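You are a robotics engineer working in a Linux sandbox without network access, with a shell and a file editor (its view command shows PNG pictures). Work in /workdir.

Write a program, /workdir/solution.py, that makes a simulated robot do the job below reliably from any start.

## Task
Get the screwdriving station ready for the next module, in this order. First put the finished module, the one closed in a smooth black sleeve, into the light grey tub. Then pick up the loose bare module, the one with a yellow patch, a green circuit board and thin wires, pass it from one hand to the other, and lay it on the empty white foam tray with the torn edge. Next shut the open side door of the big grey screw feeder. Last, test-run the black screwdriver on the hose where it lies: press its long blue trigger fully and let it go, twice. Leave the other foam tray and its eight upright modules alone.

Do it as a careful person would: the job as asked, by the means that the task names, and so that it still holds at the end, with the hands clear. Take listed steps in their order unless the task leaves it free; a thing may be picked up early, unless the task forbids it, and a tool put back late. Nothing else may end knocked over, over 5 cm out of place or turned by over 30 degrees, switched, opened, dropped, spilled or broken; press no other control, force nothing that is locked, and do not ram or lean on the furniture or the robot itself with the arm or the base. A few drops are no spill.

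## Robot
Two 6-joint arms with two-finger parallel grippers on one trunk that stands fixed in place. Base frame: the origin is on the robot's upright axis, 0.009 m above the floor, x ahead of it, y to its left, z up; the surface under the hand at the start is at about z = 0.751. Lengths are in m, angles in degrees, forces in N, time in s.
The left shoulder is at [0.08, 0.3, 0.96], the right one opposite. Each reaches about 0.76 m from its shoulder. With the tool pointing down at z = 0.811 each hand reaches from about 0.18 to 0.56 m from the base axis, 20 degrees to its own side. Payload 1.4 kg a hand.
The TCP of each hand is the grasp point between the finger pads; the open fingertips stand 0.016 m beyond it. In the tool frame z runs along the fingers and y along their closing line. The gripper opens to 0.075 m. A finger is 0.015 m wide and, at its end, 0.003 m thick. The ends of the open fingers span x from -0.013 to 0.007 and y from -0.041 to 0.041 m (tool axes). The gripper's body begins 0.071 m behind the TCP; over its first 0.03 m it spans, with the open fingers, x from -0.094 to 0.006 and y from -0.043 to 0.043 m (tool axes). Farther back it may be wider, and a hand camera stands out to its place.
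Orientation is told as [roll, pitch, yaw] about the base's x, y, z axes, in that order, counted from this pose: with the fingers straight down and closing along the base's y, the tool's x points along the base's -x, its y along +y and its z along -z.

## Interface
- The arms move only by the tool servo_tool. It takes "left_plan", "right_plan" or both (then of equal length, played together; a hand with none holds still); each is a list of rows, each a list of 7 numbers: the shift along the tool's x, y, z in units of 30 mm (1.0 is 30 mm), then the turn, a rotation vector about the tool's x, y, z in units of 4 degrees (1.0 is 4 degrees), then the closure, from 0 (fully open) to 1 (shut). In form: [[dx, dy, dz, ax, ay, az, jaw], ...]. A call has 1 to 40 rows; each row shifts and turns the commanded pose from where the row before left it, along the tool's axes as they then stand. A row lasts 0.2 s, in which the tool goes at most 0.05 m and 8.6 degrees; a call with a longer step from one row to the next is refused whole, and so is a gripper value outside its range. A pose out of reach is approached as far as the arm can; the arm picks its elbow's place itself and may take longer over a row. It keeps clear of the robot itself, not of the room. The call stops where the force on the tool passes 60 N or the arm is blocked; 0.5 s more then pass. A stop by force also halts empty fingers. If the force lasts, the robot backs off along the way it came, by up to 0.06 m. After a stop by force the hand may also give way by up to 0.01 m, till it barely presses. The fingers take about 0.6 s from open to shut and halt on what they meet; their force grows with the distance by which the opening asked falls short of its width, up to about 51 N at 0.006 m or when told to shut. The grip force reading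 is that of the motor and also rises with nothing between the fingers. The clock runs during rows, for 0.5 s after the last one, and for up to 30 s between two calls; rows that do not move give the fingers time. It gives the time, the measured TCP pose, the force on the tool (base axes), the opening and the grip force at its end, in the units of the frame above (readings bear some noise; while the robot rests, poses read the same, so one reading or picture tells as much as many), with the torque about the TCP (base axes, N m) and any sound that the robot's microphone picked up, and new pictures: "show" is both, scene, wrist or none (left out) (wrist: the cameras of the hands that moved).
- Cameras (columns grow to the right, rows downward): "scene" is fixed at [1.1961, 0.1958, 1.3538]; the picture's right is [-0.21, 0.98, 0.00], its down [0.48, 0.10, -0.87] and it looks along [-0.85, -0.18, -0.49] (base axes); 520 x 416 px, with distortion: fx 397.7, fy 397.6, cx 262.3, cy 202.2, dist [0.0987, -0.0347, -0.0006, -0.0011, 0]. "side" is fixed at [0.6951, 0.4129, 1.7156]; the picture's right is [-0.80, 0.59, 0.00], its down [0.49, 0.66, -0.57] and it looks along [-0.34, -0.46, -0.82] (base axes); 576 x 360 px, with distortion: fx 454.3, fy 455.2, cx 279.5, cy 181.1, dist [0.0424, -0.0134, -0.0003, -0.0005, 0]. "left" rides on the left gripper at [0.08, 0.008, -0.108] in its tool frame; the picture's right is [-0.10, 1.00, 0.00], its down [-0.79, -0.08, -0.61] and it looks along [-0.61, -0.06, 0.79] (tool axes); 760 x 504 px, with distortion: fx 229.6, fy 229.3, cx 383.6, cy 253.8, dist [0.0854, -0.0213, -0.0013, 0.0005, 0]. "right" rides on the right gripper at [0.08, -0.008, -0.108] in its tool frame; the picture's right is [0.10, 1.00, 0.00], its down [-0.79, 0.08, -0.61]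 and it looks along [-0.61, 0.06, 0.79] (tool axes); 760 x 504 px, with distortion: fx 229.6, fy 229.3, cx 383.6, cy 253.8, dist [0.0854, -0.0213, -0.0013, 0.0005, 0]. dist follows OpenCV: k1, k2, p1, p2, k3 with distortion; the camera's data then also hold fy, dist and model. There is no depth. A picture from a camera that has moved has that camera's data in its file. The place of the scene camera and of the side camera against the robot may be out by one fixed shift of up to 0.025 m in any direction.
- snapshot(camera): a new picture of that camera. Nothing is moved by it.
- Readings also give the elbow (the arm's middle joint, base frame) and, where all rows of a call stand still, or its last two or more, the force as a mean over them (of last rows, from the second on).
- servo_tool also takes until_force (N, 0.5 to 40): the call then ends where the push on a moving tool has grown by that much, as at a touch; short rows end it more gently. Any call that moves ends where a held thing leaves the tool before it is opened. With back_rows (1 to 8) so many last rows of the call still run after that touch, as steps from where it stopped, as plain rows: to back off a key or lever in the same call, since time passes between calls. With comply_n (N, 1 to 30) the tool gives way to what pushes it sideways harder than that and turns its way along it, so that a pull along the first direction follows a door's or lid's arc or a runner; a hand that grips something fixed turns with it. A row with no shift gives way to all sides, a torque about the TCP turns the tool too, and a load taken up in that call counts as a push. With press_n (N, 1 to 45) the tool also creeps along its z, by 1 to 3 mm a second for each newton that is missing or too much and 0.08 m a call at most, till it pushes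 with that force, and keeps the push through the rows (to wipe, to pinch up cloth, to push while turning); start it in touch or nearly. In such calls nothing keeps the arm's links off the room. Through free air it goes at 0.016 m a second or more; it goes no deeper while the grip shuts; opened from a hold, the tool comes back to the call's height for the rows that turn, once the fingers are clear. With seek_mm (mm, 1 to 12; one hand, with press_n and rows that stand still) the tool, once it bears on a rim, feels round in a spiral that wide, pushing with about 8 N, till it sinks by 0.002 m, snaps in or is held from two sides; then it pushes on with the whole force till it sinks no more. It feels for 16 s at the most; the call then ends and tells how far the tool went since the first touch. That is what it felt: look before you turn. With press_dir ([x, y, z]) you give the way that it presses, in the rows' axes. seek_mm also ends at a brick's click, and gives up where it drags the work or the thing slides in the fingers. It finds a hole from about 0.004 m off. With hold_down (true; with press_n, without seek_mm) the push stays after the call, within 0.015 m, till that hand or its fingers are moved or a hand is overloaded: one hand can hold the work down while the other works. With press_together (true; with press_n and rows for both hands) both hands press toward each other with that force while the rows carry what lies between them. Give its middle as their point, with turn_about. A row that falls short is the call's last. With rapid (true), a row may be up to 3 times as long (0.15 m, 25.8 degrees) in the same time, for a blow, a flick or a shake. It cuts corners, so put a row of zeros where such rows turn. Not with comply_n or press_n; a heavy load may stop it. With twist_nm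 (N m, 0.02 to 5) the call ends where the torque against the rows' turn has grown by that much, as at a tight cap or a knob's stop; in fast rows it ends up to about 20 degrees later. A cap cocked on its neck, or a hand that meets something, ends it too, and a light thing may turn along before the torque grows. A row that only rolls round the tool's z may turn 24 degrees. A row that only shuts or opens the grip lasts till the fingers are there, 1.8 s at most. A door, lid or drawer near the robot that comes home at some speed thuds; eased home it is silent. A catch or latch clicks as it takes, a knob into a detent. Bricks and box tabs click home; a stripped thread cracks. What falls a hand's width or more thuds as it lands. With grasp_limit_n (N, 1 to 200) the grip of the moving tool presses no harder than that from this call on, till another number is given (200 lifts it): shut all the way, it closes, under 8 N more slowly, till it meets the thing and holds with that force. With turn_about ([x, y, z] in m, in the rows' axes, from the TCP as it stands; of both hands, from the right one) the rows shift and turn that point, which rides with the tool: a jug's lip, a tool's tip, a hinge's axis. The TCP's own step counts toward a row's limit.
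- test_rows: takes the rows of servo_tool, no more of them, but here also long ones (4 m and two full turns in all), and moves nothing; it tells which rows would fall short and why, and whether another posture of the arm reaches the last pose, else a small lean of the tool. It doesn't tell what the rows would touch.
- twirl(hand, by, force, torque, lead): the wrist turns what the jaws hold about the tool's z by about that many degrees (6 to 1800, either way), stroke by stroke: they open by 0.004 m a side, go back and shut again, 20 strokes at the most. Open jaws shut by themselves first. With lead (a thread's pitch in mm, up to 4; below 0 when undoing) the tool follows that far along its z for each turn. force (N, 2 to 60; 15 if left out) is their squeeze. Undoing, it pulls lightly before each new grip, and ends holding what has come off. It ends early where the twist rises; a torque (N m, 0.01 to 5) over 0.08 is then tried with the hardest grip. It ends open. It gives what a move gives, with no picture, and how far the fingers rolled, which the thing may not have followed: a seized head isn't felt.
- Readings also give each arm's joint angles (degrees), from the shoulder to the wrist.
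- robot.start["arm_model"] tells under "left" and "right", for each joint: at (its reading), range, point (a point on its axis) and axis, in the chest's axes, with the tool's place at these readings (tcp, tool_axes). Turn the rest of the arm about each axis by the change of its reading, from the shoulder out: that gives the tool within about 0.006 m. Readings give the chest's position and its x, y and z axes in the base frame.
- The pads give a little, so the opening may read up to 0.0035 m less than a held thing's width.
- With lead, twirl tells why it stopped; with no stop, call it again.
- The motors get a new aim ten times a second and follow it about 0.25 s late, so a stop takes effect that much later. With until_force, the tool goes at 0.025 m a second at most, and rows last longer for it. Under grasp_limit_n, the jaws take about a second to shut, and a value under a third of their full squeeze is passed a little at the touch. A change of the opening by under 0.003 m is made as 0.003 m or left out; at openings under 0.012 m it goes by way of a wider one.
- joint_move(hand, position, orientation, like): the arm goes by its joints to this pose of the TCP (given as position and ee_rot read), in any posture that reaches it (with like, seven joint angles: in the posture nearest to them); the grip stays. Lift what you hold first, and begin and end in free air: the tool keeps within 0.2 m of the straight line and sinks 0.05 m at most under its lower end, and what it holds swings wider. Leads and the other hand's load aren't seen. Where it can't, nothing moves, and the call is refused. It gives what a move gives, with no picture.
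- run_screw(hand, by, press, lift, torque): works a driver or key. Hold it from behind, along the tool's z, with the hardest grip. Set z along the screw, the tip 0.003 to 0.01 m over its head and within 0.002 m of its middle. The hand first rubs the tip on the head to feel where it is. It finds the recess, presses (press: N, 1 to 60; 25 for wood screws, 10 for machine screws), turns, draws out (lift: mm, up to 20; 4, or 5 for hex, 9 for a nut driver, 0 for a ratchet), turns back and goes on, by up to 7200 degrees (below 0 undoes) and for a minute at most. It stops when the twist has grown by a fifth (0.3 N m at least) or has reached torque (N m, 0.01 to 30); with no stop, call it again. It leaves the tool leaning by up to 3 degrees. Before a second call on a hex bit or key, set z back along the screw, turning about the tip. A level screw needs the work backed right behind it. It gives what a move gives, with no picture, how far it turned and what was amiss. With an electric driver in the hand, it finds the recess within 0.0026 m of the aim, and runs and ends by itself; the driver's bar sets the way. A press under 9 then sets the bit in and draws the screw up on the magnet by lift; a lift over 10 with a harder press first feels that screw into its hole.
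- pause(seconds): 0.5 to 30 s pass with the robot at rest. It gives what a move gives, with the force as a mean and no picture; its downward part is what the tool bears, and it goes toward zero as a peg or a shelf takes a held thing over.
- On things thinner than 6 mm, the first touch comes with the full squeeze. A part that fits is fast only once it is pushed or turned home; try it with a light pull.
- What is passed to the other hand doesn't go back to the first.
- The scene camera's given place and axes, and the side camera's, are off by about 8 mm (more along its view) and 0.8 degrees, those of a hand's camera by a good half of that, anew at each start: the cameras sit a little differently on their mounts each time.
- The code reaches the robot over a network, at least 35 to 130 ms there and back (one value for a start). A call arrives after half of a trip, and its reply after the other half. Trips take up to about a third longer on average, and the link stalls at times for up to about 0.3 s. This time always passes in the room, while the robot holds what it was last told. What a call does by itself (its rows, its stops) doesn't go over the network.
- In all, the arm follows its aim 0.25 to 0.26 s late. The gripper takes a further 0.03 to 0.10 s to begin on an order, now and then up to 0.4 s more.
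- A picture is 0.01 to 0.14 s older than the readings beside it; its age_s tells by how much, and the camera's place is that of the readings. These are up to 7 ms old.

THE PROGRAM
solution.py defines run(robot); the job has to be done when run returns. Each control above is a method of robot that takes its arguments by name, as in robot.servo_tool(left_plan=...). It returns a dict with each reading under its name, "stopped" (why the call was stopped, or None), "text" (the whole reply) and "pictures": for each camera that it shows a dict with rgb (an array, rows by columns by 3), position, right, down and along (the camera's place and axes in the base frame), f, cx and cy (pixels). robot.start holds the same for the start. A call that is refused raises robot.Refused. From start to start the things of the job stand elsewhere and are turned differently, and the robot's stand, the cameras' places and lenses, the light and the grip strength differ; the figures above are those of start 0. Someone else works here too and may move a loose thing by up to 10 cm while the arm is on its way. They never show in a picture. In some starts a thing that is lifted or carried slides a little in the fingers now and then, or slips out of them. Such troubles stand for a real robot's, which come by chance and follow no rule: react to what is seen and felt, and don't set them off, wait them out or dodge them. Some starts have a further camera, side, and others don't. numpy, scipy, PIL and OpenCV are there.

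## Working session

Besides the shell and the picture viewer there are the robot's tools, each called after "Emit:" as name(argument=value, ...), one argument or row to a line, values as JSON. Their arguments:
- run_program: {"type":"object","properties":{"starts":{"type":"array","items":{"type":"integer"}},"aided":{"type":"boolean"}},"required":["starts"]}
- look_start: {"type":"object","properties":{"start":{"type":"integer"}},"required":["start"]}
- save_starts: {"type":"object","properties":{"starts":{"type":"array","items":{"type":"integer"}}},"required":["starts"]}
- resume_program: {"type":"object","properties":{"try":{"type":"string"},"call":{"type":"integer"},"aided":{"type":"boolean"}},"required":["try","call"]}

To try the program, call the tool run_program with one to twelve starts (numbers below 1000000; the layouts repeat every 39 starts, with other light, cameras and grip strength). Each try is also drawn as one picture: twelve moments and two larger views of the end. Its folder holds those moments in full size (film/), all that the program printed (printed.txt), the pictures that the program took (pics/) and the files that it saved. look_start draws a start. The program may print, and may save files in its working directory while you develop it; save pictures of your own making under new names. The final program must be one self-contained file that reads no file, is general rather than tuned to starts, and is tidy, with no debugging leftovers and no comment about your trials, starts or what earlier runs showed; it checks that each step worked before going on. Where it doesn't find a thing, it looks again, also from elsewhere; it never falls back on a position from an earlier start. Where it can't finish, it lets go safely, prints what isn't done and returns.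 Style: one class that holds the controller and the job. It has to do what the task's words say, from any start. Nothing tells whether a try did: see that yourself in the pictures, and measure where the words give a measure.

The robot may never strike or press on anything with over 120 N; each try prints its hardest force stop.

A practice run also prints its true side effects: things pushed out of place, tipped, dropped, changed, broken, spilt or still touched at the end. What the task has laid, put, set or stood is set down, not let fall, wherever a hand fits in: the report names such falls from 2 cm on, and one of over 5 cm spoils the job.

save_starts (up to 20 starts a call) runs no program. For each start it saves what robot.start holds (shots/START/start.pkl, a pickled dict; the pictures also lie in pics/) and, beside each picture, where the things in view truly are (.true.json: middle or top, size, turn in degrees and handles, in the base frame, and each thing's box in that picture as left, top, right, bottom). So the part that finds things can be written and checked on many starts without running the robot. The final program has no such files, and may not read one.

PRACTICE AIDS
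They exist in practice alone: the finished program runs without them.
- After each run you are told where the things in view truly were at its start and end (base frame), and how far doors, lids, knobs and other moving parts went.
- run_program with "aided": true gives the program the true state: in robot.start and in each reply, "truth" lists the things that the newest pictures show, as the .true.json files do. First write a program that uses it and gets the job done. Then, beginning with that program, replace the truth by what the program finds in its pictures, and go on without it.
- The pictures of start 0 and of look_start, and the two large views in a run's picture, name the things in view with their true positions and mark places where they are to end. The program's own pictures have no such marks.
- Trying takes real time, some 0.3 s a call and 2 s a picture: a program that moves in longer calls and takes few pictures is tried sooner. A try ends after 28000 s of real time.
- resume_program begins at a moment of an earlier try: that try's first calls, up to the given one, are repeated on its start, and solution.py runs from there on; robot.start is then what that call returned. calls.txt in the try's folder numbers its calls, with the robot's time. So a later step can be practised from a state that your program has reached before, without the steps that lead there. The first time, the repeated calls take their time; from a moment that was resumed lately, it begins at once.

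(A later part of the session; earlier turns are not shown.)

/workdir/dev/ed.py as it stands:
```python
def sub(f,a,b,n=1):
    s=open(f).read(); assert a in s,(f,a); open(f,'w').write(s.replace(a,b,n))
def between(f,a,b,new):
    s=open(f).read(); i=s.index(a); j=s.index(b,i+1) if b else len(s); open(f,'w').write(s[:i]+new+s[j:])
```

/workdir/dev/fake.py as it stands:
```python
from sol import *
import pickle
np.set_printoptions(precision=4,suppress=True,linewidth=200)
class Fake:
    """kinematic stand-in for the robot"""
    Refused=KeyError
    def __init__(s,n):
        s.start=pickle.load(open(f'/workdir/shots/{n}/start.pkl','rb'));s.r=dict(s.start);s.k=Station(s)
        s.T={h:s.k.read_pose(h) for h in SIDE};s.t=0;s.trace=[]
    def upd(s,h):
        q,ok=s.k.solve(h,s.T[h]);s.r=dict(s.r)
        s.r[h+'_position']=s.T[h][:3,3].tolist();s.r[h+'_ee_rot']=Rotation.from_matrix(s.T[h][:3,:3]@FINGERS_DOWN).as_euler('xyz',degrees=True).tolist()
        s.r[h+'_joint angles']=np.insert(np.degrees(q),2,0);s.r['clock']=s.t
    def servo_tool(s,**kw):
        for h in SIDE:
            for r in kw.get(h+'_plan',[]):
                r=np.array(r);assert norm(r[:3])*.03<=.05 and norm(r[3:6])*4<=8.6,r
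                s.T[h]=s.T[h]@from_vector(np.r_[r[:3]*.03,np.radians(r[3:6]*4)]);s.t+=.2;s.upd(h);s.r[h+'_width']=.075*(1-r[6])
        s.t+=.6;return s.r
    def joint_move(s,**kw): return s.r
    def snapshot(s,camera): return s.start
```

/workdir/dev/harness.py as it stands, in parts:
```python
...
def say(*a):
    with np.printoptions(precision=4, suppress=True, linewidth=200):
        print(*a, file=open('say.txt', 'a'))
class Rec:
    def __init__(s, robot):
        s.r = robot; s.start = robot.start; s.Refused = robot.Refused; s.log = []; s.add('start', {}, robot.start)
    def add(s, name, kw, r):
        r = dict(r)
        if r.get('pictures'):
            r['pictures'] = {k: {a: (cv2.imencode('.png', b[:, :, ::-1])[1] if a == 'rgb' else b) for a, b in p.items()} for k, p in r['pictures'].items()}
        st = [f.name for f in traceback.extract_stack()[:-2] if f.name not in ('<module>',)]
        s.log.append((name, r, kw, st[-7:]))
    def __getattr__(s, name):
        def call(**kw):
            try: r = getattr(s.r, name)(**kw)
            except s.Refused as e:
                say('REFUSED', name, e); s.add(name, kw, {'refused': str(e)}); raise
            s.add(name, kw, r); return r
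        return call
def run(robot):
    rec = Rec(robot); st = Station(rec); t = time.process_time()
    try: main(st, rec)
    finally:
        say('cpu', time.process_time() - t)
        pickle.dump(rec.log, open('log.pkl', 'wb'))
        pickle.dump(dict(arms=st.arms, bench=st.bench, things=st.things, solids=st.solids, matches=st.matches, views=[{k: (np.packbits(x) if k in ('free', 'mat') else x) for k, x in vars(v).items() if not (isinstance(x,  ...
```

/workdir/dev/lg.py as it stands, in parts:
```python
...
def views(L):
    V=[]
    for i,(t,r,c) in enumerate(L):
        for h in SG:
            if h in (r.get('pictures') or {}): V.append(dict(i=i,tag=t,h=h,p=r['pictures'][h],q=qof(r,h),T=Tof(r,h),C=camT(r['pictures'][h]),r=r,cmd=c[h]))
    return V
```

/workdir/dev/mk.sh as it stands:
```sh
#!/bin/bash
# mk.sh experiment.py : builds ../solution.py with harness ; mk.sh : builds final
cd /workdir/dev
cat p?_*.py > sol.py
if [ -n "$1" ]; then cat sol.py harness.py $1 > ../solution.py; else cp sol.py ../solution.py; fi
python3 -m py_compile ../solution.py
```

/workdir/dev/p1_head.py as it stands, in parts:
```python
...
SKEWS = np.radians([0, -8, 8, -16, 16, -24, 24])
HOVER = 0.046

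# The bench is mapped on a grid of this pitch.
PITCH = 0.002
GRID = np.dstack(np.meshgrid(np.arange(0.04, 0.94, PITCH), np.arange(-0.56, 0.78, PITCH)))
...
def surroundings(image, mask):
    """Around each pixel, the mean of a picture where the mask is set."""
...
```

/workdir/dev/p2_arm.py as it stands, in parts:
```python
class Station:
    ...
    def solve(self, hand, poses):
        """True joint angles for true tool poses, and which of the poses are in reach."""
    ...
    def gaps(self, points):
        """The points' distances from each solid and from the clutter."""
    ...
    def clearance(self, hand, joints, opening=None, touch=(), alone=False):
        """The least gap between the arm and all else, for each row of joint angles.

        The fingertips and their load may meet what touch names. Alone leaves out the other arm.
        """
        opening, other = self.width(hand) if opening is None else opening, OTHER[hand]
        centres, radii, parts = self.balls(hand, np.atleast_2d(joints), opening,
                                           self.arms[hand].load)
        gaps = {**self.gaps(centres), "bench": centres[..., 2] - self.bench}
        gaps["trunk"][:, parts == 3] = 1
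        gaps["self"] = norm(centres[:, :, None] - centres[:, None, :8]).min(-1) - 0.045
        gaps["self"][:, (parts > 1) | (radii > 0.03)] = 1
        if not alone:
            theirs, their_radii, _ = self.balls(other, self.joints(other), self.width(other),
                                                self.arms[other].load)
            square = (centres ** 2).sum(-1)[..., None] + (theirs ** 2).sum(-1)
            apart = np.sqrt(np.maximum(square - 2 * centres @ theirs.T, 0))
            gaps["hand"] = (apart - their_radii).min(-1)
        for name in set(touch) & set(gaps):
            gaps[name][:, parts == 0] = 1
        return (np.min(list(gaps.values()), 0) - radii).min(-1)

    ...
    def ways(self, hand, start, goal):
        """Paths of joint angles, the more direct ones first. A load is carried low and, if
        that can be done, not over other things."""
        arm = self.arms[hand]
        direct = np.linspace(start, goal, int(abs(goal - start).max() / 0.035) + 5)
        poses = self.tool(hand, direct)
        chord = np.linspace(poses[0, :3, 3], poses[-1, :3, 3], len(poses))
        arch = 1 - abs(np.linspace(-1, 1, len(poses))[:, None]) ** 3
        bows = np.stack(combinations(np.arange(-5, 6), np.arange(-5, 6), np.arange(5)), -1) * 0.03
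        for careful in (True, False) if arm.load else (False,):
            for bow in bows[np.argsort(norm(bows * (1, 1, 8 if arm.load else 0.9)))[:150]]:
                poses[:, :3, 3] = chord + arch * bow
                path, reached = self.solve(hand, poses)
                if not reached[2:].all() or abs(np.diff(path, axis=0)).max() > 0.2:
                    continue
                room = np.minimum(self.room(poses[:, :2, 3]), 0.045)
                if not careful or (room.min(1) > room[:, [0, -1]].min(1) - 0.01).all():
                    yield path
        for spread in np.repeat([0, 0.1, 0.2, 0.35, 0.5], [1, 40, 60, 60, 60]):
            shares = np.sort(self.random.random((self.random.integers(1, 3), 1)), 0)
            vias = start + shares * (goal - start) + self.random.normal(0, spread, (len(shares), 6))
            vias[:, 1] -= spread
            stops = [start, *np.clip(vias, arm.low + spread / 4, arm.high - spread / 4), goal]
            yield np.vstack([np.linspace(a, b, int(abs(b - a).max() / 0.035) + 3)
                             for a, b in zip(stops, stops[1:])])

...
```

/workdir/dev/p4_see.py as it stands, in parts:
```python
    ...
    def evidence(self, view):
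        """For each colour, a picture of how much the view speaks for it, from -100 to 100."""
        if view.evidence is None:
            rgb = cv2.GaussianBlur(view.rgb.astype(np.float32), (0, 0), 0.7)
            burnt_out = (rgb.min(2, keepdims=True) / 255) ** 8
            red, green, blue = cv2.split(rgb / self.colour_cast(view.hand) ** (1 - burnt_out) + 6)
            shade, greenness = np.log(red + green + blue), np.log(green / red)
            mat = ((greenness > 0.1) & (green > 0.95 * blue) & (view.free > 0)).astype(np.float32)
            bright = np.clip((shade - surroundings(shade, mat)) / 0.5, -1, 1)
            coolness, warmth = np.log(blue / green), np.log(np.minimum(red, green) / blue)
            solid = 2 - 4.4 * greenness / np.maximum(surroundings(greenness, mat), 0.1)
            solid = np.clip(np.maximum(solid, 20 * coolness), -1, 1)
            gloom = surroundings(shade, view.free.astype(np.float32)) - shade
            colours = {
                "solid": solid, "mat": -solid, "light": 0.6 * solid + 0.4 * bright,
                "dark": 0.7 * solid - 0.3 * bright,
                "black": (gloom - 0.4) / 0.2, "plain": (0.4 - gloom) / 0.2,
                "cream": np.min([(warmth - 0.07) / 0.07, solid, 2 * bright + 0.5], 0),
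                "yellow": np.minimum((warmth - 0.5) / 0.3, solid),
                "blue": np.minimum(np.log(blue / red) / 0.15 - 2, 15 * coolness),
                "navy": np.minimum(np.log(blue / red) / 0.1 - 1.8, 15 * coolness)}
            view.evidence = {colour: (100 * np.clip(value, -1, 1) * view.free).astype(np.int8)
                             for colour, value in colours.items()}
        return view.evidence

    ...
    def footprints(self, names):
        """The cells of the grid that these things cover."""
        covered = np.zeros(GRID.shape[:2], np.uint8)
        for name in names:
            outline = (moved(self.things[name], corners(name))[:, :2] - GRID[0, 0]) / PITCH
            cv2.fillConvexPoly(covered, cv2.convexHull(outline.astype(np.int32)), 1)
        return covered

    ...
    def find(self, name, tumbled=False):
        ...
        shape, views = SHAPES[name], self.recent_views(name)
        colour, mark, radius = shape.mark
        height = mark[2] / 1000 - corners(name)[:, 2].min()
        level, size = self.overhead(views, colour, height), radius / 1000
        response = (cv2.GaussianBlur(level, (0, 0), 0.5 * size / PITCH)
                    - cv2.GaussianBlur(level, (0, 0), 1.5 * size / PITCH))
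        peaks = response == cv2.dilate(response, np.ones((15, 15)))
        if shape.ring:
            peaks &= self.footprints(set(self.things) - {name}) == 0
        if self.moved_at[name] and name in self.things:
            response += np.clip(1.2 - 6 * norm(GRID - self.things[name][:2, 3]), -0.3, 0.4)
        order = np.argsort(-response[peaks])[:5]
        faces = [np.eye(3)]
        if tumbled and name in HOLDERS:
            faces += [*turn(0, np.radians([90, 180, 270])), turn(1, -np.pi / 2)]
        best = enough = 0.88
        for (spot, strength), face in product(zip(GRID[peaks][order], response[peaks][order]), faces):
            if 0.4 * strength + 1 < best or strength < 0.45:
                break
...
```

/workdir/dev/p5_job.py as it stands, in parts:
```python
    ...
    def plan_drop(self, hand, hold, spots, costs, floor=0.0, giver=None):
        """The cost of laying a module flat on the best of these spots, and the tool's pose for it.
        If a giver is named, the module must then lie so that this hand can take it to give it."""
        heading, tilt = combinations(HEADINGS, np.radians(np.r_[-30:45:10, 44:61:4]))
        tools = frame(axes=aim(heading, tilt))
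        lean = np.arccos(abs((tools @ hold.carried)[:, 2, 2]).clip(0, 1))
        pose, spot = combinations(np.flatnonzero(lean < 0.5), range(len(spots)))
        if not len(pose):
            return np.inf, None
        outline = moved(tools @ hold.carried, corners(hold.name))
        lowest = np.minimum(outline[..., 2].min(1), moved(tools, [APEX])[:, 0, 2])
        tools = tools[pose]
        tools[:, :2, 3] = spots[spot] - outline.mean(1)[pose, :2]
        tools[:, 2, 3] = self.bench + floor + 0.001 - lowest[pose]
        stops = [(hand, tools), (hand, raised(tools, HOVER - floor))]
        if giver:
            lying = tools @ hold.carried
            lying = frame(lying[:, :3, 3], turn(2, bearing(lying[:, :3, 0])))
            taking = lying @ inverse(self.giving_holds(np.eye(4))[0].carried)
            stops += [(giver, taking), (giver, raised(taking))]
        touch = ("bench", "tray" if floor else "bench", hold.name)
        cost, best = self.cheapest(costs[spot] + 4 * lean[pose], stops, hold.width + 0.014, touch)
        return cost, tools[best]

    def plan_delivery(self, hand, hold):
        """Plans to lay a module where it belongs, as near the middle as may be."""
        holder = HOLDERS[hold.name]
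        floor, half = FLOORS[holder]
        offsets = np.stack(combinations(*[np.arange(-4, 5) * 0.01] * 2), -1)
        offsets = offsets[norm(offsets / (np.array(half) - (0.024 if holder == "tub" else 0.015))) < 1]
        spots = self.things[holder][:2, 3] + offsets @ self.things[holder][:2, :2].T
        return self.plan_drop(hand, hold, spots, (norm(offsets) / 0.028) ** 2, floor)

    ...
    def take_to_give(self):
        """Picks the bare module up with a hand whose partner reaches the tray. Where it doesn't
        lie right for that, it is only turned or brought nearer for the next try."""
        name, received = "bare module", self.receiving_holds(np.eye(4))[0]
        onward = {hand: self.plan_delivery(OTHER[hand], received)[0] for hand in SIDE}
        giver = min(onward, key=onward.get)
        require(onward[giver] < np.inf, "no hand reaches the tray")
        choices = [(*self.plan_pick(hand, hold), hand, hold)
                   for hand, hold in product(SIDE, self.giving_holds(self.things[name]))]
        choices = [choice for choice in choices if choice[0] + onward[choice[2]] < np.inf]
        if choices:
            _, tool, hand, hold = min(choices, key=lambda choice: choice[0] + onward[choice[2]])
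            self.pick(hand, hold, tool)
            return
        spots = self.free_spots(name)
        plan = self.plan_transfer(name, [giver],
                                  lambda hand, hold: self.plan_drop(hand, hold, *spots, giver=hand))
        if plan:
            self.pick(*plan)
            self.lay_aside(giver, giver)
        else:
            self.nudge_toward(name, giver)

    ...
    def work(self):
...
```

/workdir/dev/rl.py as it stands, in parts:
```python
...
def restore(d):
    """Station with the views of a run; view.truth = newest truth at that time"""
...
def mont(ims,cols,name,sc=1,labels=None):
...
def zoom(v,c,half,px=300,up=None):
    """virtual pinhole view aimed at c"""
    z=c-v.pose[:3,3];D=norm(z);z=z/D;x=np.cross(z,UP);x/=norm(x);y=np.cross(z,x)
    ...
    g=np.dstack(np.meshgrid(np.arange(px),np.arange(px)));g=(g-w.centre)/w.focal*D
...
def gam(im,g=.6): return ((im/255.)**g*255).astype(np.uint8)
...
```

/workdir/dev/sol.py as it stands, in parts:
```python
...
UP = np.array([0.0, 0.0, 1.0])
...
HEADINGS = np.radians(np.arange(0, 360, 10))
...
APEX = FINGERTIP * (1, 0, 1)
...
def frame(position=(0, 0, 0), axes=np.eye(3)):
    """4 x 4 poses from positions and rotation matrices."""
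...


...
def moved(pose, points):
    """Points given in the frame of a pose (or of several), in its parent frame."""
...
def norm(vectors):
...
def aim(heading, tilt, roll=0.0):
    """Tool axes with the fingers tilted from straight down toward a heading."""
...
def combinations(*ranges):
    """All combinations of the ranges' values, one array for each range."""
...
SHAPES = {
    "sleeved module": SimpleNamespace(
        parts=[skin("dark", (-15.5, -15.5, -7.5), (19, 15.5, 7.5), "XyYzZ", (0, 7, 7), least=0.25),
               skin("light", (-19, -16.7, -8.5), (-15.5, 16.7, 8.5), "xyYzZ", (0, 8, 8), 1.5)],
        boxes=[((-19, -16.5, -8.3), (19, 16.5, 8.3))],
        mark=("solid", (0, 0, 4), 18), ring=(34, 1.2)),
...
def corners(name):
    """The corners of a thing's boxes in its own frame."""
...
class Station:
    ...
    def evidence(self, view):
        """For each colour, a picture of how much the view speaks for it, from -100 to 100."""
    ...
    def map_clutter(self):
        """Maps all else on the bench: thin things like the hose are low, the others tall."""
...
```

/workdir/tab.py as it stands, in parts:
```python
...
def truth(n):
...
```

```bash
cd /workdir/dev; export OMP_NUM_THREADS=1 OPENBLAS_NUM_THREADS=1; timeout 550 python3 off.py 0 0 | cut -c1-230
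```

```text
0 L31/19 drop/19(1) L2/48 R34/65 drop/55(31) d:L 0.39 [-80  90   0] 0.095 0.25 0.25 t:R -0.32 [100   5] 0.022 z78 1s 
1 L31/19 drop/19(1) R34/10 drop/10(257) R2/48 L34/65 drop/55(9) d:L 0.64 [-80  90 -90] 0.095 0.19 0.25 t:R -0.26 [90  0] 0.022 z78 2s 
2 R31/20 drop/19(0) R2/48 L34/65 drop/55(9) d:L 0.41 [-80  90   0] 0.095 0.25 0.25 t:R 0.12 [10 45] 0.022 z78 1s 
3 L31/19 drop/19(1) R2/48 L34/65 drop/55(9) d:L 0.54 [-70  90   0] 0.095 0.25 0.25 t:R -0.26 [100   0] 0.022 z78 1s 
4 L31/39 drop/40(0) L2/47 R34/65 drop/55(9) d:R 0.97 [-50  90  45] 0.095 0.25 0.25 t:R -0.02 [100   0] 0.022 z79 1s 
5 L31/29 drop/30(0) L34/1 drop/1(353) L2/48 R34/65 drop/55(9) d:R 0.95 [-50  75  45] 0.095 0.25 0.25 t:R -0.0 [100   0] 0.022 z79 1s 
6 L31/19 drop/19(1) R2/47 L34/65 drop/55(10) d:L 0.63 [-80  90 -90] 0.095 0.19 0.25 t:R -0.06 [110   5] 0.022 z78 1s 
7 L31/19 drop/20(1) L2/47 R34/65 drop/55(9) d:L 0.54 [-70  90   0] 0.095 0.25 0.25 t:R -0.23 [90  0] 0.022 z78 1s 
8 L31/19 drop/20(1) R2/47 L34/65 drop/55(10) d:L 0.47 [-70  90   0] 0.095 0.25 0.25 t:R -0.24 [100   0] 0.022 z78 1s 
9 L31/19 drop/20(0) L2/47 R34/65 drop/55(10) d:L 0.68 [-80  90 -90] 0.095 0.19 0.25 t:R -0.2 [90  0] 0.022 z78 1s 
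10 L31/39 drop/40(1) R34/9 drop/10(403) R2/48 L34/65 drop/56(10) d:L 0.73 [-90  90 -90] 0.095 0.19 0.25 t:R 0.39 [20 55] 0.022 z79 1s 
11 L31/19 drop/20(1) NUDGE R20/48 drop/48(425) R2/48 L34/65 drop/55(9) d:L 0.34 [-80  90   0] 0.095 0.25 0.25 t:L 0.11 [ 0 45] 0.022 z79 1s 
12 L31/29 drop/29(1) L20/20 drop/20(391) L2/48 R34/65 drop/55(9) d:R 0.97 [-50  60  90] 0.095 0.25 0.25 t:R -0.07 [90  0] 0.022 z51 1s 
13 R31/20 drop/19(1) R2/47 L34/65 drop/55(9) d:R 0.98 [-50  60  90] 0.095 0.25 0.25 t:R -0.06 [90  0] 0.022 z77 1s 
14 L31/19 drop/20(1) L34/1 drop/1(395) L2/48 R34/65 drop/55(10) d:L 0.67 [-80  90 -90] 0.095 0.19 0.25 t:R -0.04 [100   0] 0.022 z51 2s 
15 L31/19 drop/20(1) R2/47 L34/65 drop/55(16) d:R 1.03 [-40  90  45] 0.095 0.25 0.25 t:R -0.16 [100   0] 0.022 z78 1s 
16 L31/19 drop/20(0) L2/48 R34/65 drop/55(11) d:L 0.66 [-80  90 -90] 0.095 0.19 0.25 t:R -0.23 [90  0] 0.022 z79 1s 
17 R31/20 drop/20(1) R34/19 drop/20(437) R2/48 L34/65 drop/55(10) d:R 1.0 [-50  75  45] 0.095 0.25 0.25 t:R -0.07 [90  0] 0.022 z77 2s 
18 L31/19 drop/20(1) L2/48 R34/65 drop/55(26) d:L 0.43 [-70  90   0] 0.095 0.25 0.25 t:R -0.2 [110   0] 0.022 z78 1s 
19 L31/19 drop/19(1) R34/47 drop/30(461) R2/48 L34/65 drop/56(10) d:L 0.46 [-70  90   0] 0.095 0.25 0.25 t:R -0.19 [100   5] 0.022 z78 1s 
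20 L31/29 drop/29(1) L2/47 R34/65 drop/55(10) d:R 1.08 [-40  90  45] 0.095 0.25 0.25 t:R -0.22 [100   0] 0.022 z79 0s 
21 L31/19 drop/19(1) R34/1 drop/1(458) R2/48 L34/65 drop/55(10) d:L 0.66 [-80  90 -90] 0.095 0.19 0.25 t:R -0.11 [110   0] 0.022 z78 2s 
22 L31/19 drop/19(1) R2/47 L34/65 drop/55(10) d:L 0.42 [-70  90   0] 0.095 0.25 0.25 t:R -0.31 [100   5] 0.022 z78 1s 
23 L31/19 drop/20(0) L2/48 R34/65 drop/55(34) z79 0s  Not done: pass the bare module over and lay it on the tray; shut the feeder's door; test-run the screwdriver twice Setback: the right hand can't get at the bare module.
24 L31/19 drop/19(0) R2/47 L34/65 drop/55(9) d:L 0.62 [-80  90 -45] 0.095 0.19 0.25 t:R -0.08 [100   0] 0.022 z74 1s 
25 R31/20 drop/20(0) L2/48 R34/65 drop/55(10) d:R 0.96 [-50  60  90] 0.095 0.25 0.25 t:R 0.02 [90  0] 0.022 z77 1s 
26 L31/19 drop/19(1) R2/48 L34/65 drop/55(9) d:L 0.41 [-70  90   0] 0.095 0.25 0.25 t:R -0.26 [100   0] 0.022 z79 1s 
27 L31/19 drop/19(1) R2/48 L34/65 drop/55(9) d:L 0.49 [-70  90   0] 0.095 0.25 0.25 t:R -0.26 [100   0] 0.022 z78 1s 
28 L31/19 drop/20(1) R2/48 L34/65 drop/55(9) d:L 0.65 [-80  90 -90] 0.095 0.19 0.25 t:R -0.21 [100   5] 0.022 z78 1s 
29 R31/30 drop/29(0) R34/1 drop/1(449) R2/48 L34/65 drop/55(9) d:L 0.56 [-90  90 -45] 0.095 0.19 0.25 t:R 0.22 [10 45] 0.022 z79 1s 
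30 L31/19 drop/19(0) R2/48 L34/65 drop/55(9) d:L 0.91 [-80  90 -90] 0.11 0.19 0.25 t:R -0.24 [90  0] 0.022 z75 1s 
31 L31/19 drop/20(1) R20/48 drop/48(394) R2/48 L34/65 drop/55(9) d:L 0.37 [-80  90   0] 0.095 0.25 0.25 t:L 0.09 [20 40] 0.022 z77 1s 
32 L31/29 drop/29(0) R34/10 drop/9(387) R2/47 L34/65 drop/55(10) d:R 0.95 [-50  90   0] 0.095 0.25 0.25 t:R 0.03 [110   0] 0.022 z79 2s 
33 L31/19 drop/20(0) L2/48 R34/65 drop/55(9) d:L 0.63 [-80  90 -90] 0.095 0.19 0.25 t:R -0.24 [90  0] 0.022 z78 1s 
34 L31/19 drop/19(1) R2/48 L34/65 drop/55(10) d:L 0.49 [-70  90   0] 0.095 0.25 0.25 t:R -0.06 [110   0] 0.022 z79 1s 
35 L31/29 drop/29(1) NUDGE R20/47 drop/47(363) R2/48 L34/65 drop/55(9) d:L 0.58 [-90  90 -45] 0.095 0.19 0.25 t:R 0.53 [30 60] 0.022 z79 1s 
36 L31/19 drop/19(0) R2/48 L34/65 drop/55(9) d:L 0.52 [-70  90   0] 0.095 0.25 0.25 t:R -0.23 [110   0] 0.022 z78 1s 
37 L31/19 drop/19(1) R2/47 L34/65 drop/55(9) d:L 0.66 [-80  90 -90] 0.095 0.19 0.25 t:R -0.12 [110   0] 0.022 z78 1s 
38 L31/19 drop/20(1) R34/1 drop/1(380) R2/48 L34/65 drop/55(10) d:L 0.48 [-70  90   0] 0.095 0.25 0.25 t:R -0.19 [100   0] 0.022 z78 2s 
```

```bash
cd /workdir/dev; python3 - <<'E'
from ed import *
f='p2_arm.py'
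between(f,'        bows = np.stack(','                poses[:, :3, 3] = chord','''        bows = np.stack(combinations(np.arange(-5, 6), np.arange(-5, 6), np.arange(6)), -1)
        bows = bows[np.argsort(norm(bows * (1, 1, 0.9)))[:200]]
        for careful in (True, False) if arm.load else (False,):
            for bow in bows * (0.03, 0.03, 0.008 if arm.load else 0.03):
''')
f='p5_job.py'
between(f,'        outline = moved(tools @ hold.carried','        tools[:, 2, 3]','''        outline = np.vstack([moved(hold.carried, corners(hold.name)), APEX])
        mark = moved(hold.carried, np.array([SHAPES[hold.name].mark[1]]) / 1000)
        tools = tools[pose]
        lowest = moved(tools, outline)[..., 2].min(1)
        tools[:, :2, 3] = spots[spot] - moved(tools, mark)[:, 0, :2]
''')
sub(f,'- lowest[pose]','- lowest')
sub(f,'''        offsets = offsets[norm(offsets / (np.array(half) - (0.024 if holder == "tub" else 0.015))) < 1]
''','''        offsets = offsets[norm(offsets) < 1.6 * min(half) - 0.044]
''')
sub(f,'''if choice[0] + onward[choice[2]] < np.inf]''','''
                   if choice[0] < np.inf and onward[choice[2]] < onward[giver] + 2]''')
sub(f,'for choice in choices \n','for choice in choices\n')
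E
cat > x3.py <<'E'
def main(st, rec):
    def trace(*a):
        if a[0] != 'cand' or a[-1] > .6: say('  ', *a)
    st.trace = trace
    def wrap(name):
        f = getattr(st, name)
        def g(*a, **k):
            say(f'[{len(rec.log) - 1} v{len(st.views)} t{st.reading["clock"]:.0f}]', name, *[x for x in a if isinstance(x, str)])
            try: return f(*a, **k)
            except RuntimeError as e:
                if not hasattr(e, 'said'): say('  !!', e, st.reading['stopped']); e.said = 1
                raise
        setattr(st, name, g)
    for n in 'locate pick lay_down nudge_toward hand_over shut_door test_screwdriver finish'.split(): wrap(n)
    st.work()
E
./mk.sh x3.py; export OMP_NUM_THREADS=1 OPENBLAS_NUM_THREADS=1; timeout 550 python3 off.py 0 0 | sed -e 's/d:.* z/z/' | cut -c1-200 | awk '{printf "%s %s %s %s; ", $1, $(NF-2), $(NF-1), (NF>12?$0:"")}'
```

```text
0 drop/55(9) z58 ; 1 drop/55(19) z57 ; 2 drop/55(19) z56 ; 3 drop/55(19) z56 ; 4 drop/55(19) z57 ; 5 drop/55(19) z65 ; 6 drop/55(19) z56 ; 7 drop/55(19) z64 ; 8 drop/55(19) z57 ; 9 drop/55(19) z64 ; 10 drop/55(19) z57 ; 11 drop/55(19) z58 ; 12 drop/55(19) z51 ; 13 drop/55(19) z69 ; 14 drop/55(19) z51 ; 15 drop/55(12) z65 ; 16 drop/55(12) z65 ; 17 drop/55(19) z63 ; 18 drop/55(19) z64 ; 19 drop/56(5) z73 ; 20 drop/55(19) z58 ; 21 drop/55(9) z64 ; 22 drop/55(19) z56 ; 23 drop/55(19) z57 ; 24 drop/55(19) z68 ; 25 drop/55(19) z58 ; 26 drop/55(19) z57 ; 27 drop/55(19) z56 ; 28 drop/55(10) z69 ; 29 drop/55(19) z61 ; 30 drop/56(19) z69 ; 31 drop/55(18) z55 ; 32 drop/55(11) z58 ; 33 drop/55(19) z56 ; 34 drop/55(19) z57 ; 35 drop/55(12) z57 ; 36 drop/55(19) z56 ; 37 drop/55(19) z57 ; 38 drop/55(19) z56 ; 
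```

Emit:
run_program(
  starts=[22,1],
  aided=true,
)

```text
start 22: the program ran to its end; ended at 42 s after 34 calls; force stops 0; side effects: none; picture: runs/010_start22/film.png
truly, at the start (base frame, m): sleeved module middle [0.316, 0.046, 0.777], turned -66.0 degrees; pass tub middle [0.48, 0.314, 0.786], turned 76.0 degrees; electronics module middle [0.435, 0.143, 0.777], turned -136.0 degrees; torn foam tray middle [0.729, 0.129, 0.775], turned -49.0 degrees; separator door middle [0.576, -0.082, 0.982], turned to 34.0 degrees (shut 0.0, open 110.0); screwdriver trigger middle [0.388, -0.124, 0.811], turned to -0.0 degrees (shut 0.0, open 3.0); screwdriver direction switch middle [0.336, -0.155, 0.808], slid to -0.004 (shut -0.004, open 0.004); tape strip middle [0.52, 0.243, 0.769], turned -96.0 degrees; screwdriver hose bundle middle [0.465, -0.253, 0.776]; round sticker middle [0.572, 0.303, 0.769], turned -26.0 degrees; clear screw tube middle [0.45, -0.125, 0.831]; auto-feed screwdriver middle [0.434, -0.077, 0.79], turned -146.0 degrees; feeder power switch middle [0.518, -0.252, 1.083], turned to 24.0 degrees (shut -24.0, open 24.0); vibration dial middle [0.551, -0.184, 1.077], turned to 0.0 degrees (shut -110.0, open 110.0); screw feeder middle [0.652, -0.24, 0.918], turned -179.0 degrees; counter reset button middle [0.587, -0.246, 1.07], slid to -0.0 (shut 0.0, open 0.002)
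truly, at the end (base frame, m): sleeved module middle [0.316, 0.046, 0.777], turned -66.0 degrees; pass tub middle [0.48, 0.314, 0.786], turned 76.0 degrees; electronics module middle [0.435, 0.143, 0.777], turned -136.0 degrees; torn foam tray middle [0.729, 0.129, 0.775], turned -49.0 degrees; separator door middle [0.576, -0.082, 0.982], turned to 34.0 degrees (shut 0.0, open 110.0); screwdriver trigger middle [0.388, -0.124, 0.811], turned to -0.0 degrees (shut 0.0, open 3.0); screwdriver direction switch middle [0.336, -0.155, 0.808], slid to -0.004 (shut -0.004, open 0.004); feeder power switch middle [0.518, -0.252, 1.083], turned to 24.0 degrees (shut -24.0, open 24.0); screwdriver hose bundle middle [0.465, -0.253, 0.776]; clear screw tube middle [0.45, -0.125, 0.831]; auto-feed screwdriver middle [0.434, -0.077, 0.79], turned -146.0 degrees; vibration dial middle [0.551, -0.184, 1.077], turned to 0.0 degrees (shut -110.0, open 110.0); tape strip middle [0.52, 0.243, 0.769], turned -96.0 degrees; counter reset button middle [0.587, -0.246, 1.07], slid to -0.0 (shut 0.0, open 0.002); round sticker middle [0.572, 0.303, 0.769], turned -26.0 degrees; screw feeder middle [0.652, -0.24, 0.918], turned -179.0 degrees
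truly, parts that move: separator door turns from 0 (shut) to 110 (open) degrees: 34 at the start, 34 to 34 on the way, 34 at the end; screwdriver trigger turns from 0 (shut) to 3 (open) degrees: -0 at the start, -0 to -0 on the way, -0 at the end; screwdriver direction switch slides from -4 (shut) to 4 (open) mm: -4 at the start, -4 to -4 on the way, -4 at the end; feeder power switch turns from -24 (shut) to 24 (open) degrees: 24 at the start, 24 to 24 on the way, 24 at the end; vibration dial turns from -110 (shut) to 110 (open) degrees: 0 at the start, 0 to 0 on the way, 0 at the end; counter reset button slides from 0 (shut) to 2 (open) mm: -0 at the start, -0 to -0 on the way, -0 at the end; manual feed button slides from 0 (shut) to 2 (open) mm: -0 at the start, -0 to -0 on the way, -0 at the end; change bit button slides from 0 (shut) to 2 (open) mm: -0 at the start, -0 to -0 on the way, -0 at the end
Setback: there is no place to look from.
Setback: there is no place to look from.
Setback: there is no place to look from.
Setback: there is no place to look from.
Setback: there is no place to look from.
Setback: there is no place to look from.
Setback: there is no place to look from.
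Setback: there is no place to look from.
Setback: there is no place to look from.
Setback: there is no place to look from.
Setback: there is no place to look from.
Setback: there is no place to look from.
Setback: there is no place to look from.
Setback: there is no place to look from.
Not done: find the things of the job; put the sleeved module into the tub; pass the bare module over and lay it on the tray; shut the feeder's door; test-run the screwdriver twice

start 1: the program ran to its end; ended at 192 s after 128 calls; force stops 0; side effects: none; picture: runs/010_start1/film.png
truly, at the start (base frame, m): sleeved module middle [0.339, -0.131, 0.775], turned -66.0 degrees; pass tub middle [0.397, 0.166, 0.783], turned 99.0 degrees; electronics module middle [0.336, 0.046, 0.775], turned 109.0 degrees; torn foam tray middle [0.619, 0.021, 0.773], turned 151.0 degrees; separator door middle [0.599, -0.26, 0.98], turned to 36.6 degrees (shut 0.0, open 110.0); screwdriver trigger middle [0.41, -0.302, 0.809], turned to -0.0 degrees (shut 0.0, open 3.0); screwdriver direction switch middle [0.357, -0.333, 0.806], slid to -0.004 (shut -0.004, open 0.004); auto-feed screwdriver middle [0.456, -0.256, 0.788], turned -146.0 degrees; clear screw tube middle [0.471, -0.304, 0.829]; screwdriver hose bundle middle [0.463, -0.429, 0.774]; round sticker middle [0.597, 0.123, 0.766], turned -26.0 degrees; tape strip middle [0.544, 0.064, 0.766], turned -97.0 degrees; feeder power switch middle [0.539, -0.431, 1.081], turned to 24.0 degrees (shut -24.0, open 24.0); vibration dial middle [0.572, -0.364, 1.074], turned to 0.0 degrees (shut -110.0, open 110.0); screw feeder middle [0.672, -0.421, 0.916], turned -180.0 degrees; counter reset button middle [0.607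, -0.426, 1.068], slid to -0.0 (shut 0.0, open 0.002)
truly, at the end (base frame, m): sleeved module middle [0.399, 0.169, 0.778], turned 1.0 degrees; pass tub middle [0.397, 0.167, 0.783], turned 99.0 degrees; electronics module middle [0.313, -0.021, 0.775], turned 100.0 degrees; torn foam tray middle [0.619, 0.021, 0.773], turned 151.0 degrees; separator door middle [0.599, -0.26, 0.98], turned to 36.6 degrees (shut 0.0, open 110.0); screwdriver trigger middle [0.41, -0.302, 0.809], turned to -0.0 degrees (shut 0.0, open 3.0); screwdriver direction switch middle [0.357, -0.333, 0.806], slid to -0.004 (shut -0.004, open 0.004); clear screw tube middle [0.471, -0.304, 0.829]; auto-feed screwdriver middle [0.456, -0.256, 0.788], turned -146.0 degrees; screwdriver hose bundle middle [0.463, -0.429, 0.774]; feeder power switch middle [0.539, -0.431, 1.081], turned to 24.0 degrees (shut -24.0, open 24.0); vibration dial middle [0.572, -0.364, 1.074], turned to 0.0 degrees (shut -110.0, open 110.0); counter reset button middle [0.607, -0.426, 1.068], slid to -0.0 (shut 0.0, open 0.002); screw feeder middle [0.672, -0.421, 0.916], turned -180.0 degrees; manual feed button middle [0.707, -0.294, 0.824], slid to -0.0 (shut 0.0, open 0.002); change bit button middle [0.705, -0.294, 0.798], slid to -0.0 (shut 0.0, open 0.002)
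truly, parts that move: separator door turns from 0 (shut) to 110 (open) degrees: 36.6 at the start, 36.6 to 36.6 on the way, 36.6 at the end; screwdriver trigger turns from 0 (shut) to 3 (open) degrees: -0 at the start, -0 to -0 on the way, -0 at the end; screwdriver direction switch slides from -4 (shut) to 4 (open) mm: -4 at the start, -4 to -4 on the way, -4 at the end; feeder power switch turns from -24 (shut) to 24 (open) degrees: 24 at the start, 24 to 24 on the way, 24 at the end; vibration dial turns from -110 (shut) to 110 (open) degrees: 0 at the start, 0 to 0 on the way, 0 at the end; counter reset button slides from 0 (shut) to 2 (open) mm: -0 at the start, -0 to -0 on the way, -0 at the end; manual feed button slides from 0 (shut) to 2 (open) mm: -0 at the start, -0 to -0 on the way, -0 at the end; change bit button slides from 0 (shut) to 2 (open) mm: -0 at the start, -0 to -0 on the way, -0 at the end
Setback: there is no place to look from.
Setback: there is no place to look from.
Setback: there is no place to look from.
Setback: there is no place to look from.
Setback: there is no place to look from.
Setback: there is no place to look from.
Setback: there is no place to look from.
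Setback: there is no place to look from.
Setback: there is no place to look from.
Setback: there is no place to look from.
Setback: there is no place to look from.
Setback: there is no place to look from.
Setback: there is no place to look from.
Not done: pass the bare module over and lay it on the tray; shut the feeder's door; test-run the screwdriver twice
```

```bash
cd /workdir/dev; cut -c1-150 ../runs/010_start1/say.txt | head -60; cat > a.py <<'E'
from rl import *
st=restore('010_start22');st.reading=[r for n,r,_,_ in st.L if n=='servo_tool'][-1];st.map_clutter()
spot=st.mark('tray');print(spot)
heading, tilt, distance = combinations(HEADINGS, np.radians(np.arange(-10, 71, 10)),[0.2, 0.25, 0.31, 0.37, 0.46])
axes = aim(heading, tilt);sight = axes @ (0.26, 0, -0.966)
tools = frame(spot + distance[:, None] * sight, axes) @ frame((-0.08, 0, 0.108))
q,ok=st.solve('left',tools);print(ok.sum(),np.sort(st.clearance('left',q[ok],alone=True))[::20])
E
python3 a.py
```

```text
[34 v14 t41] locate screwdriver
   cand screwdriver [ 0.398 -0.3  ] 0.86 0.82 1.17
[34 v14 t41] locate feeder
   cand feeder [ 0.496 -0.372] 1.06 0.82 1.25
   cand feeder [ 0.04  -0.224] 0.63 0.93 0.68
[34 v14 t41] locate tray
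   cand tray [0.612 0.02 ] 1.0 0.95 1.33
   cand tray [0.408 0.176] 0.93 0.63 0.88
   cand tray [0.614 0.022] 1.0 0.95 1.3
   cand tray [0.408 0.176] 0.93 0.63 0.88
[40 v17 t63] locate tub
   cand tub [0.4   0.176] 0.99 0.94 1.17
   cand tub [0.746 0.654] 0.5 0.93 0.96
[40 v17 t63] locate sleeved module
   cand sleeved module [ 0.338 -0.122] 1.23 0.69 1.07
   cand sleeved module [0.75  0.484] 0.78 0.62 0.88
[40 v17 t63] locate bare module
   cand bare module [0.344 0.03 ] 1.17 0.63 1.01
   cand bare module [0.68  0.586] 0.97 0.3 0.67
[40 v17 t63] locate sleeved module
   cand sleeved module [ 0.338 -0.122] 1.23 0.69 1.07
   cand sleeved module [0.75  0.484] 0.78 0.65 0.9
   cand sleeved module [0.564 0.604] 0.76 0.73 0.93
[40 v17 t63] pick left
   confirm sleeved module 0.8 0.3 0.71
   grip left 0.0325 0.031
[49 v18 t84] locate tub
   cand tub [0.4   0.176] 0.99 0.94 1.17
   cand tub [0.746 0.654] 0.5 0.94 0.96
[49 v18 t84] lay_down left tub
   confirm tub 0.86 3.0 0.93
[54 v19 t97] locate sleeved module
   in holder sleeved module 0.1966965043511432
[58 v21 t105] locate bare module
   cand bare module [0.344 0.03 ] 1.18 0.64 0.91
[58 v21 t105] pick left
   confirm bare module 0.64 0.6 1.0
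   grip left 0.0346 0.034
[65 v22 t119] lay_down left
[69 v22 t126] locate bare module
   in holder bare module 0.0
   cand bare module [ 0.32  -0.042] 1.58 0.85 1.4
   cand bare module [ 0.32  -0.042] 1.58 0.52 0.98
   cand bare module [ 0.32  -0.042] 1.58 0.61 1.02
   cand bare module [ 0.32  -0.042] 1.58 0.72 1.24
   cand bare module [ 0.32  -0.042] 1.58 0.42 0.86
[73 v24 t135] pick left
   confirm bare module 0.5 4.4 0.99
   grip left 0.0019 0.002
   holding 0.66 0.0019
[82 v26 t149] hand_over left
   holding 0.72 0.0019
  !! there is no place to look from None
   holding 0.78 0.0019
[85 v28 t151] hand_over left
   holding 0.73 0.0019
  !! there is no place to look from None
   holding 0.75 0.0019
[88 v30 t153] hand_over left
   holding 0.79 0.0019
[0.7313 0.1342 0.7847]
170 [-0.0683 -0.017  -0.0112  0.0052  0.0129  0.0201  0.0211  0.0211  0.0211]
```

```bash
cd /workdir/dev; cat > a.py <<'E'
from rl import *
st=restore('010_start1')
c=st.things['tub'][:3,3]+UP*.015;ims=[]
for k in (18,19,20):
    v=st.views[k];ims.append(zoom(v,c,.08).rgb)
for k in (19,20):
    v=st.views[k];w=SimpleNamespace(**vars(v));w.rgb=np.uint8(st.evidence(v)['black'].astype(int)+128);ims.append(zoom(w,c,.08).rgb)
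for k in (21,22,23,24,25):
    v=st.views[k];ims.append(gam(zoom(v,np.array(v.truth['electronics module']['centre']),.05).rgb))
mont(ims,5,'o')
E
python3 a.py
```

```text
(no output)
```

View /workdir/v/o.png

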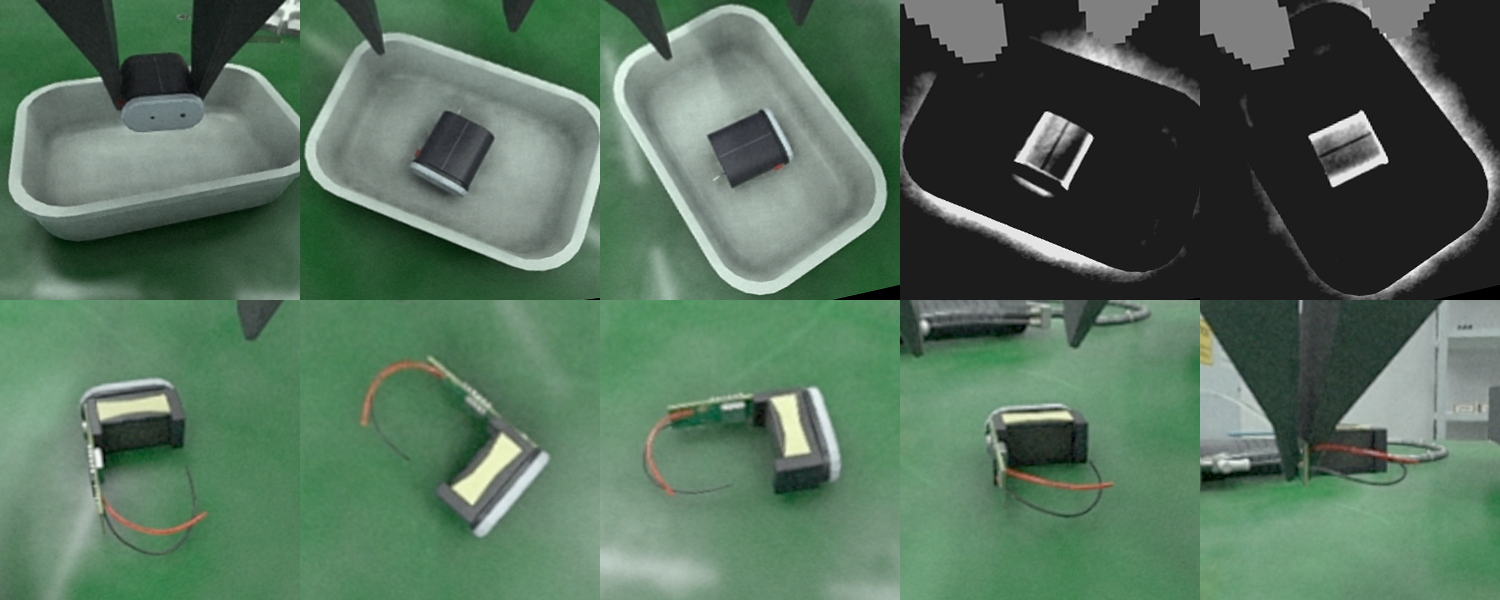

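```bash
cd /workdir/dev; python3 - <<'E'
from ed import *
f='p4_see.py'
sub(f,'gloom = surroundings(shade, view.free.astype(np.float32)) - shade','gloom = cv2.morphologyEx(shade, cv2.MORPH_BLACKHAT, np.ones((61, 61))) - 0.6')
sub(f,'''"dark": 0.7 * solid - 0.3 * bright,
                "black": (gloom - 0.4) / 0.2, "plain": (0.4 - gloom) / 0.2,''','''"dark": 0.7 * solid - 0.3 * bright, "black": 4 * gloom, "plain": -4 * gloom,''')
sub(f,'''            peaks &= self.footprints(set(self.things) - {name}) == 0
''','''            peaks &= self.footprints(set(self.things) - {name}) == 0
            peaks &= norm(GRID - self.things["screwdriver"][:2, 3]) < WORKPLACE_RADIUS
''')
sub('p1_head.py','HOVER = 0.046\n','HOVER = 0.046\nWORKPLACE_RADIUS = 0.68\n')
f='p2_arm.py'
sub(f,'''        gaps["trunk"][:, parts == 3] = 1
''','''        for name in ("trunk", *self.clutter):
            gaps[name][:, parts == 3] = 1
''')
sub('harness.py','class Rec:','''_print = print
def print(*a, **k):
    if k or not str(a[0]).startswith('Setback'): _print(*a, **k)
class Rec:''')
sub('harness.py','solids=st.solids,','solids=st.solids, moved_at=st.moved_at,')
sub('x3.py',"a[-1] > .6","a[-1] > .8")
E
./mk.sh x3.py
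```

```text
(no output)
```

Emit:
run_program(
  starts=[22,1],
  aided=true,
)

```text
start 22: the program ran to its end; ended at 278 s after 154 calls; force stops 0; side effects: none; picture: runs/011_start22/film.png
truly, at the start (base frame, m): sleeved module middle [0.316, 0.046, 0.777], turned -66.0 degrees; pass tub middle [0.48, 0.314, 0.786], turned 76.0 degrees; electronics module middle [0.435, 0.143, 0.777], turned -136.0 degrees; torn foam tray middle [0.729, 0.129, 0.775], turned -49.0 degrees; separator door middle [0.576, -0.082, 0.982], turned to 34.0 degrees (shut 0.0, open 110.0); screwdriver trigger middle [0.388, -0.124, 0.811], turned to -0.0 degrees (shut 0.0, open 3.0); screwdriver direction switch middle [0.336, -0.155, 0.808], slid to -0.004 (shut -0.004, open 0.004); tape strip middle [0.52, 0.243, 0.769], turned -96.0 degrees; screwdriver hose bundle middle [0.465, -0.253, 0.776]; round sticker middle [0.572, 0.303, 0.769], turned -26.0 degrees; clear screw tube middle [0.45, -0.125, 0.831]; auto-feed screwdriver middle [0.434, -0.077, 0.79], turned -146.0 degrees; feeder power switch middle [0.518, -0.252, 1.083], turned to 24.0 degrees (shut -24.0, open 24.0); vibration dial middle [0.551, -0.184, 1.077], turned to 0.0 degrees (shut -110.0, open 110.0); screw feeder middle [0.652, -0.24, 0.918], turned -179.0 degrees; counter reset button middle [0.587, -0.246, 1.07], slid to -0.0 (shut 0.0, open 0.002)
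truly, at the end (base frame, m): sleeved module middle [0.483, 0.312, 0.781], turned -10.0 degrees; pass tub middle [0.48, 0.314, 0.786], turned 76.0 degrees; electronics module middle [0.751, 0.131, 0.791], turned -12.0 degrees; torn foam tray middle [0.729, 0.129, 0.775], turned -49.0 degrees; separator door middle [0.566, -0.118, 0.982], turned to 0.0 degrees (shut 0.0, open 110.0); screwdriver trigger middle [0.388, -0.124, 0.811], turned to -0.0 degrees (shut 0.0, open 3.0); feeder power switch middle [0.518, -0.252, 1.083], turned to 24.0 degrees (shut -24.0, open 24.0); screwdriver direction switch middle [0.336, -0.155, 0.808], slid to -0.004 (shut -0.004, open 0.004); screwdriver hose bundle middle [0.465, -0.253, 0.776]; tape strip middle [0.52, 0.243, 0.769], turned -96.0 degrees; counter reset button middle [0.587, -0.246, 1.07], slid to -0.0 (shut 0.0, open 0.002)
truly, parts that move: separator door turns from 0 (shut) to 110 (open) degrees: 34 at the start, 0 to 34 on the way, 0 at the end; screwdriver trigger turns from 0 (shut) to 3 (open) degrees: -0 at the start, -0 to 3.4 on the way, -0 at the end; screwdriver direction switch slides from -4 (shut) to 4 (open) mm: -4 at the start, -4 to -4 on the way, -4 at the end; feeder power switch turns from -24 (shut) to 24 (open) degrees: 24 at the start, 24 to 24 on the way, 24 at the end; vibration dial turns from -110 (shut) to 110 (open) degrees: 0 at the start, 0 to 0 on the way, -0 at the end; counter reset button slides from 0 (shut) to 2 (open) mm: -0 at the start, -0 to -0 on the way, -0 at the end; manual feed button slides from 0 (shut) to 2 (open) mm: -0 at the start, -0 to -0 on the way, -0 at the end; change bit button slides from 0 (shut) to 2 (open) mm: -0 at the start, -0 to -0 on the way,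 -0 at the end
The job is done.

start 1: the program ran to its end; ended at 343 s after 206 calls; force stops 0; side effects: none; picture: runs/011_start1/film.png
truly, at the start (base frame, m): sleeved module middle [0.339, -0.131, 0.775], turned -66.0 degrees; pass tub middle [0.397, 0.166, 0.783], turned 99.0 degrees; electronics module middle [0.336, 0.046, 0.775], turned 109.0 degrees; torn foam tray middle [0.619, 0.021, 0.773], turned 151.0 degrees; separator door middle [0.599, -0.26, 0.98], turned to 36.6 degrees (shut 0.0, open 110.0); screwdriver trigger middle [0.41, -0.302, 0.809], turned to -0.0 degrees (shut 0.0, open 3.0); screwdriver direction switch middle [0.357, -0.333, 0.806], slid to -0.004 (shut -0.004, open 0.004); auto-feed screwdriver middle [0.456, -0.256, 0.788], turned -146.0 degrees; clear screw tube middle [0.471, -0.304, 0.829]; screwdriver hose bundle middle [0.463, -0.429, 0.774]; round sticker middle [0.597, 0.123, 0.766], turned -26.0 degrees; tape strip middle [0.544, 0.064, 0.766], turned -97.0 degrees; feeder power switch middle [0.539, -0.431, 1.081], turned to 24.0 degrees (shut -24.0, open 24.0); vibration dial middle [0.572, -0.364, 1.074], turned to 0.0 degrees (shut -110.0, open 110.0); screw feeder middle [0.672, -0.421, 0.916], turned -180.0 degrees; counter reset button middle [0.607, -0.426, 1.068], slid to -0.0 (shut 0.0, open 0.002)
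truly, at the end (base frame, m): sleeved module middle [0.401, 0.168, 0.778], turned 11.0 degrees; pass tub middle [0.397, 0.166, 0.783], turned 99.0 degrees; electronics module middle [0.311, -0.023, 0.775], turned 104.0 degrees; torn foam tray middle [0.619, 0.022, 0.773], turned 151.0 degrees; separator door middle [0.599, -0.26, 0.98], turned to 36.6 degrees (shut 0.0, open 110.0); screwdriver trigger middle [0.41, -0.302, 0.809], turned to -0.0 degrees (shut 0.0, open 3.0); screwdriver direction switch middle [0.357, -0.333, 0.806], slid to -0.004 (shut -0.004, open 0.004); screwdriver hose bundle middle [0.463, -0.429, 0.774]; feeder power switch middle [0.539, -0.431, 1.081], turned to 24.0 degrees (shut -24.0, open 24.0); clear screw tube middle [0.471, -0.304, 0.829]; auto-feed screwdriver middle [0.456, -0.256, 0.788], turned -146.0 degrees; vibration dial middle [0.572, -0.364, 1.074], turned to 0.0 degrees (shut -110.0, open 110.0); counter reset button middle [0.607, -0.426, 1.068], slid to -0.0 (shut 0.0, open 0.002)
truly, parts that move: separator door turns from 0 (shut) to 110 (open) degrees: 36.6 at the start, 36.6 to 36.6 on the way, 36.6 at the end; screwdriver trigger turns from 0 (shut) to 3 (open) degrees: -0 at the start, -0 to -0 on the way, -0 at the end; screwdriver direction switch slides from -4 (shut) to 4 (open) mm: -4 at the start, -4 to -4 on the way, -4 at the end; feeder power switch turns from -24 (shut) to 24 (open) degrees: 24 at the start, 24 to 24 on the way, 24 at the end; vibration dial turns from -110 (shut) to 110 (open) degrees: 0 at the start, 0 to 0 on the way, 0 at the end; counter reset button slides from 0 (shut) to 2 (open) mm: -0 at the start, -0 to -0 on the way, -0 at the end; manual feed button slides from 0 (shut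) to 2 (open) mm: -0 at the start, -0 to -0 on the way, -0 at the end; change bit button slides from 0 (shut) to 2 (open) mm: -0 at the start, -0 to -0 on the way, -0 at the end
Not done: pass the bare module over and lay it on the tray; shut the feeder's door; test-run the screwdriver twice
```

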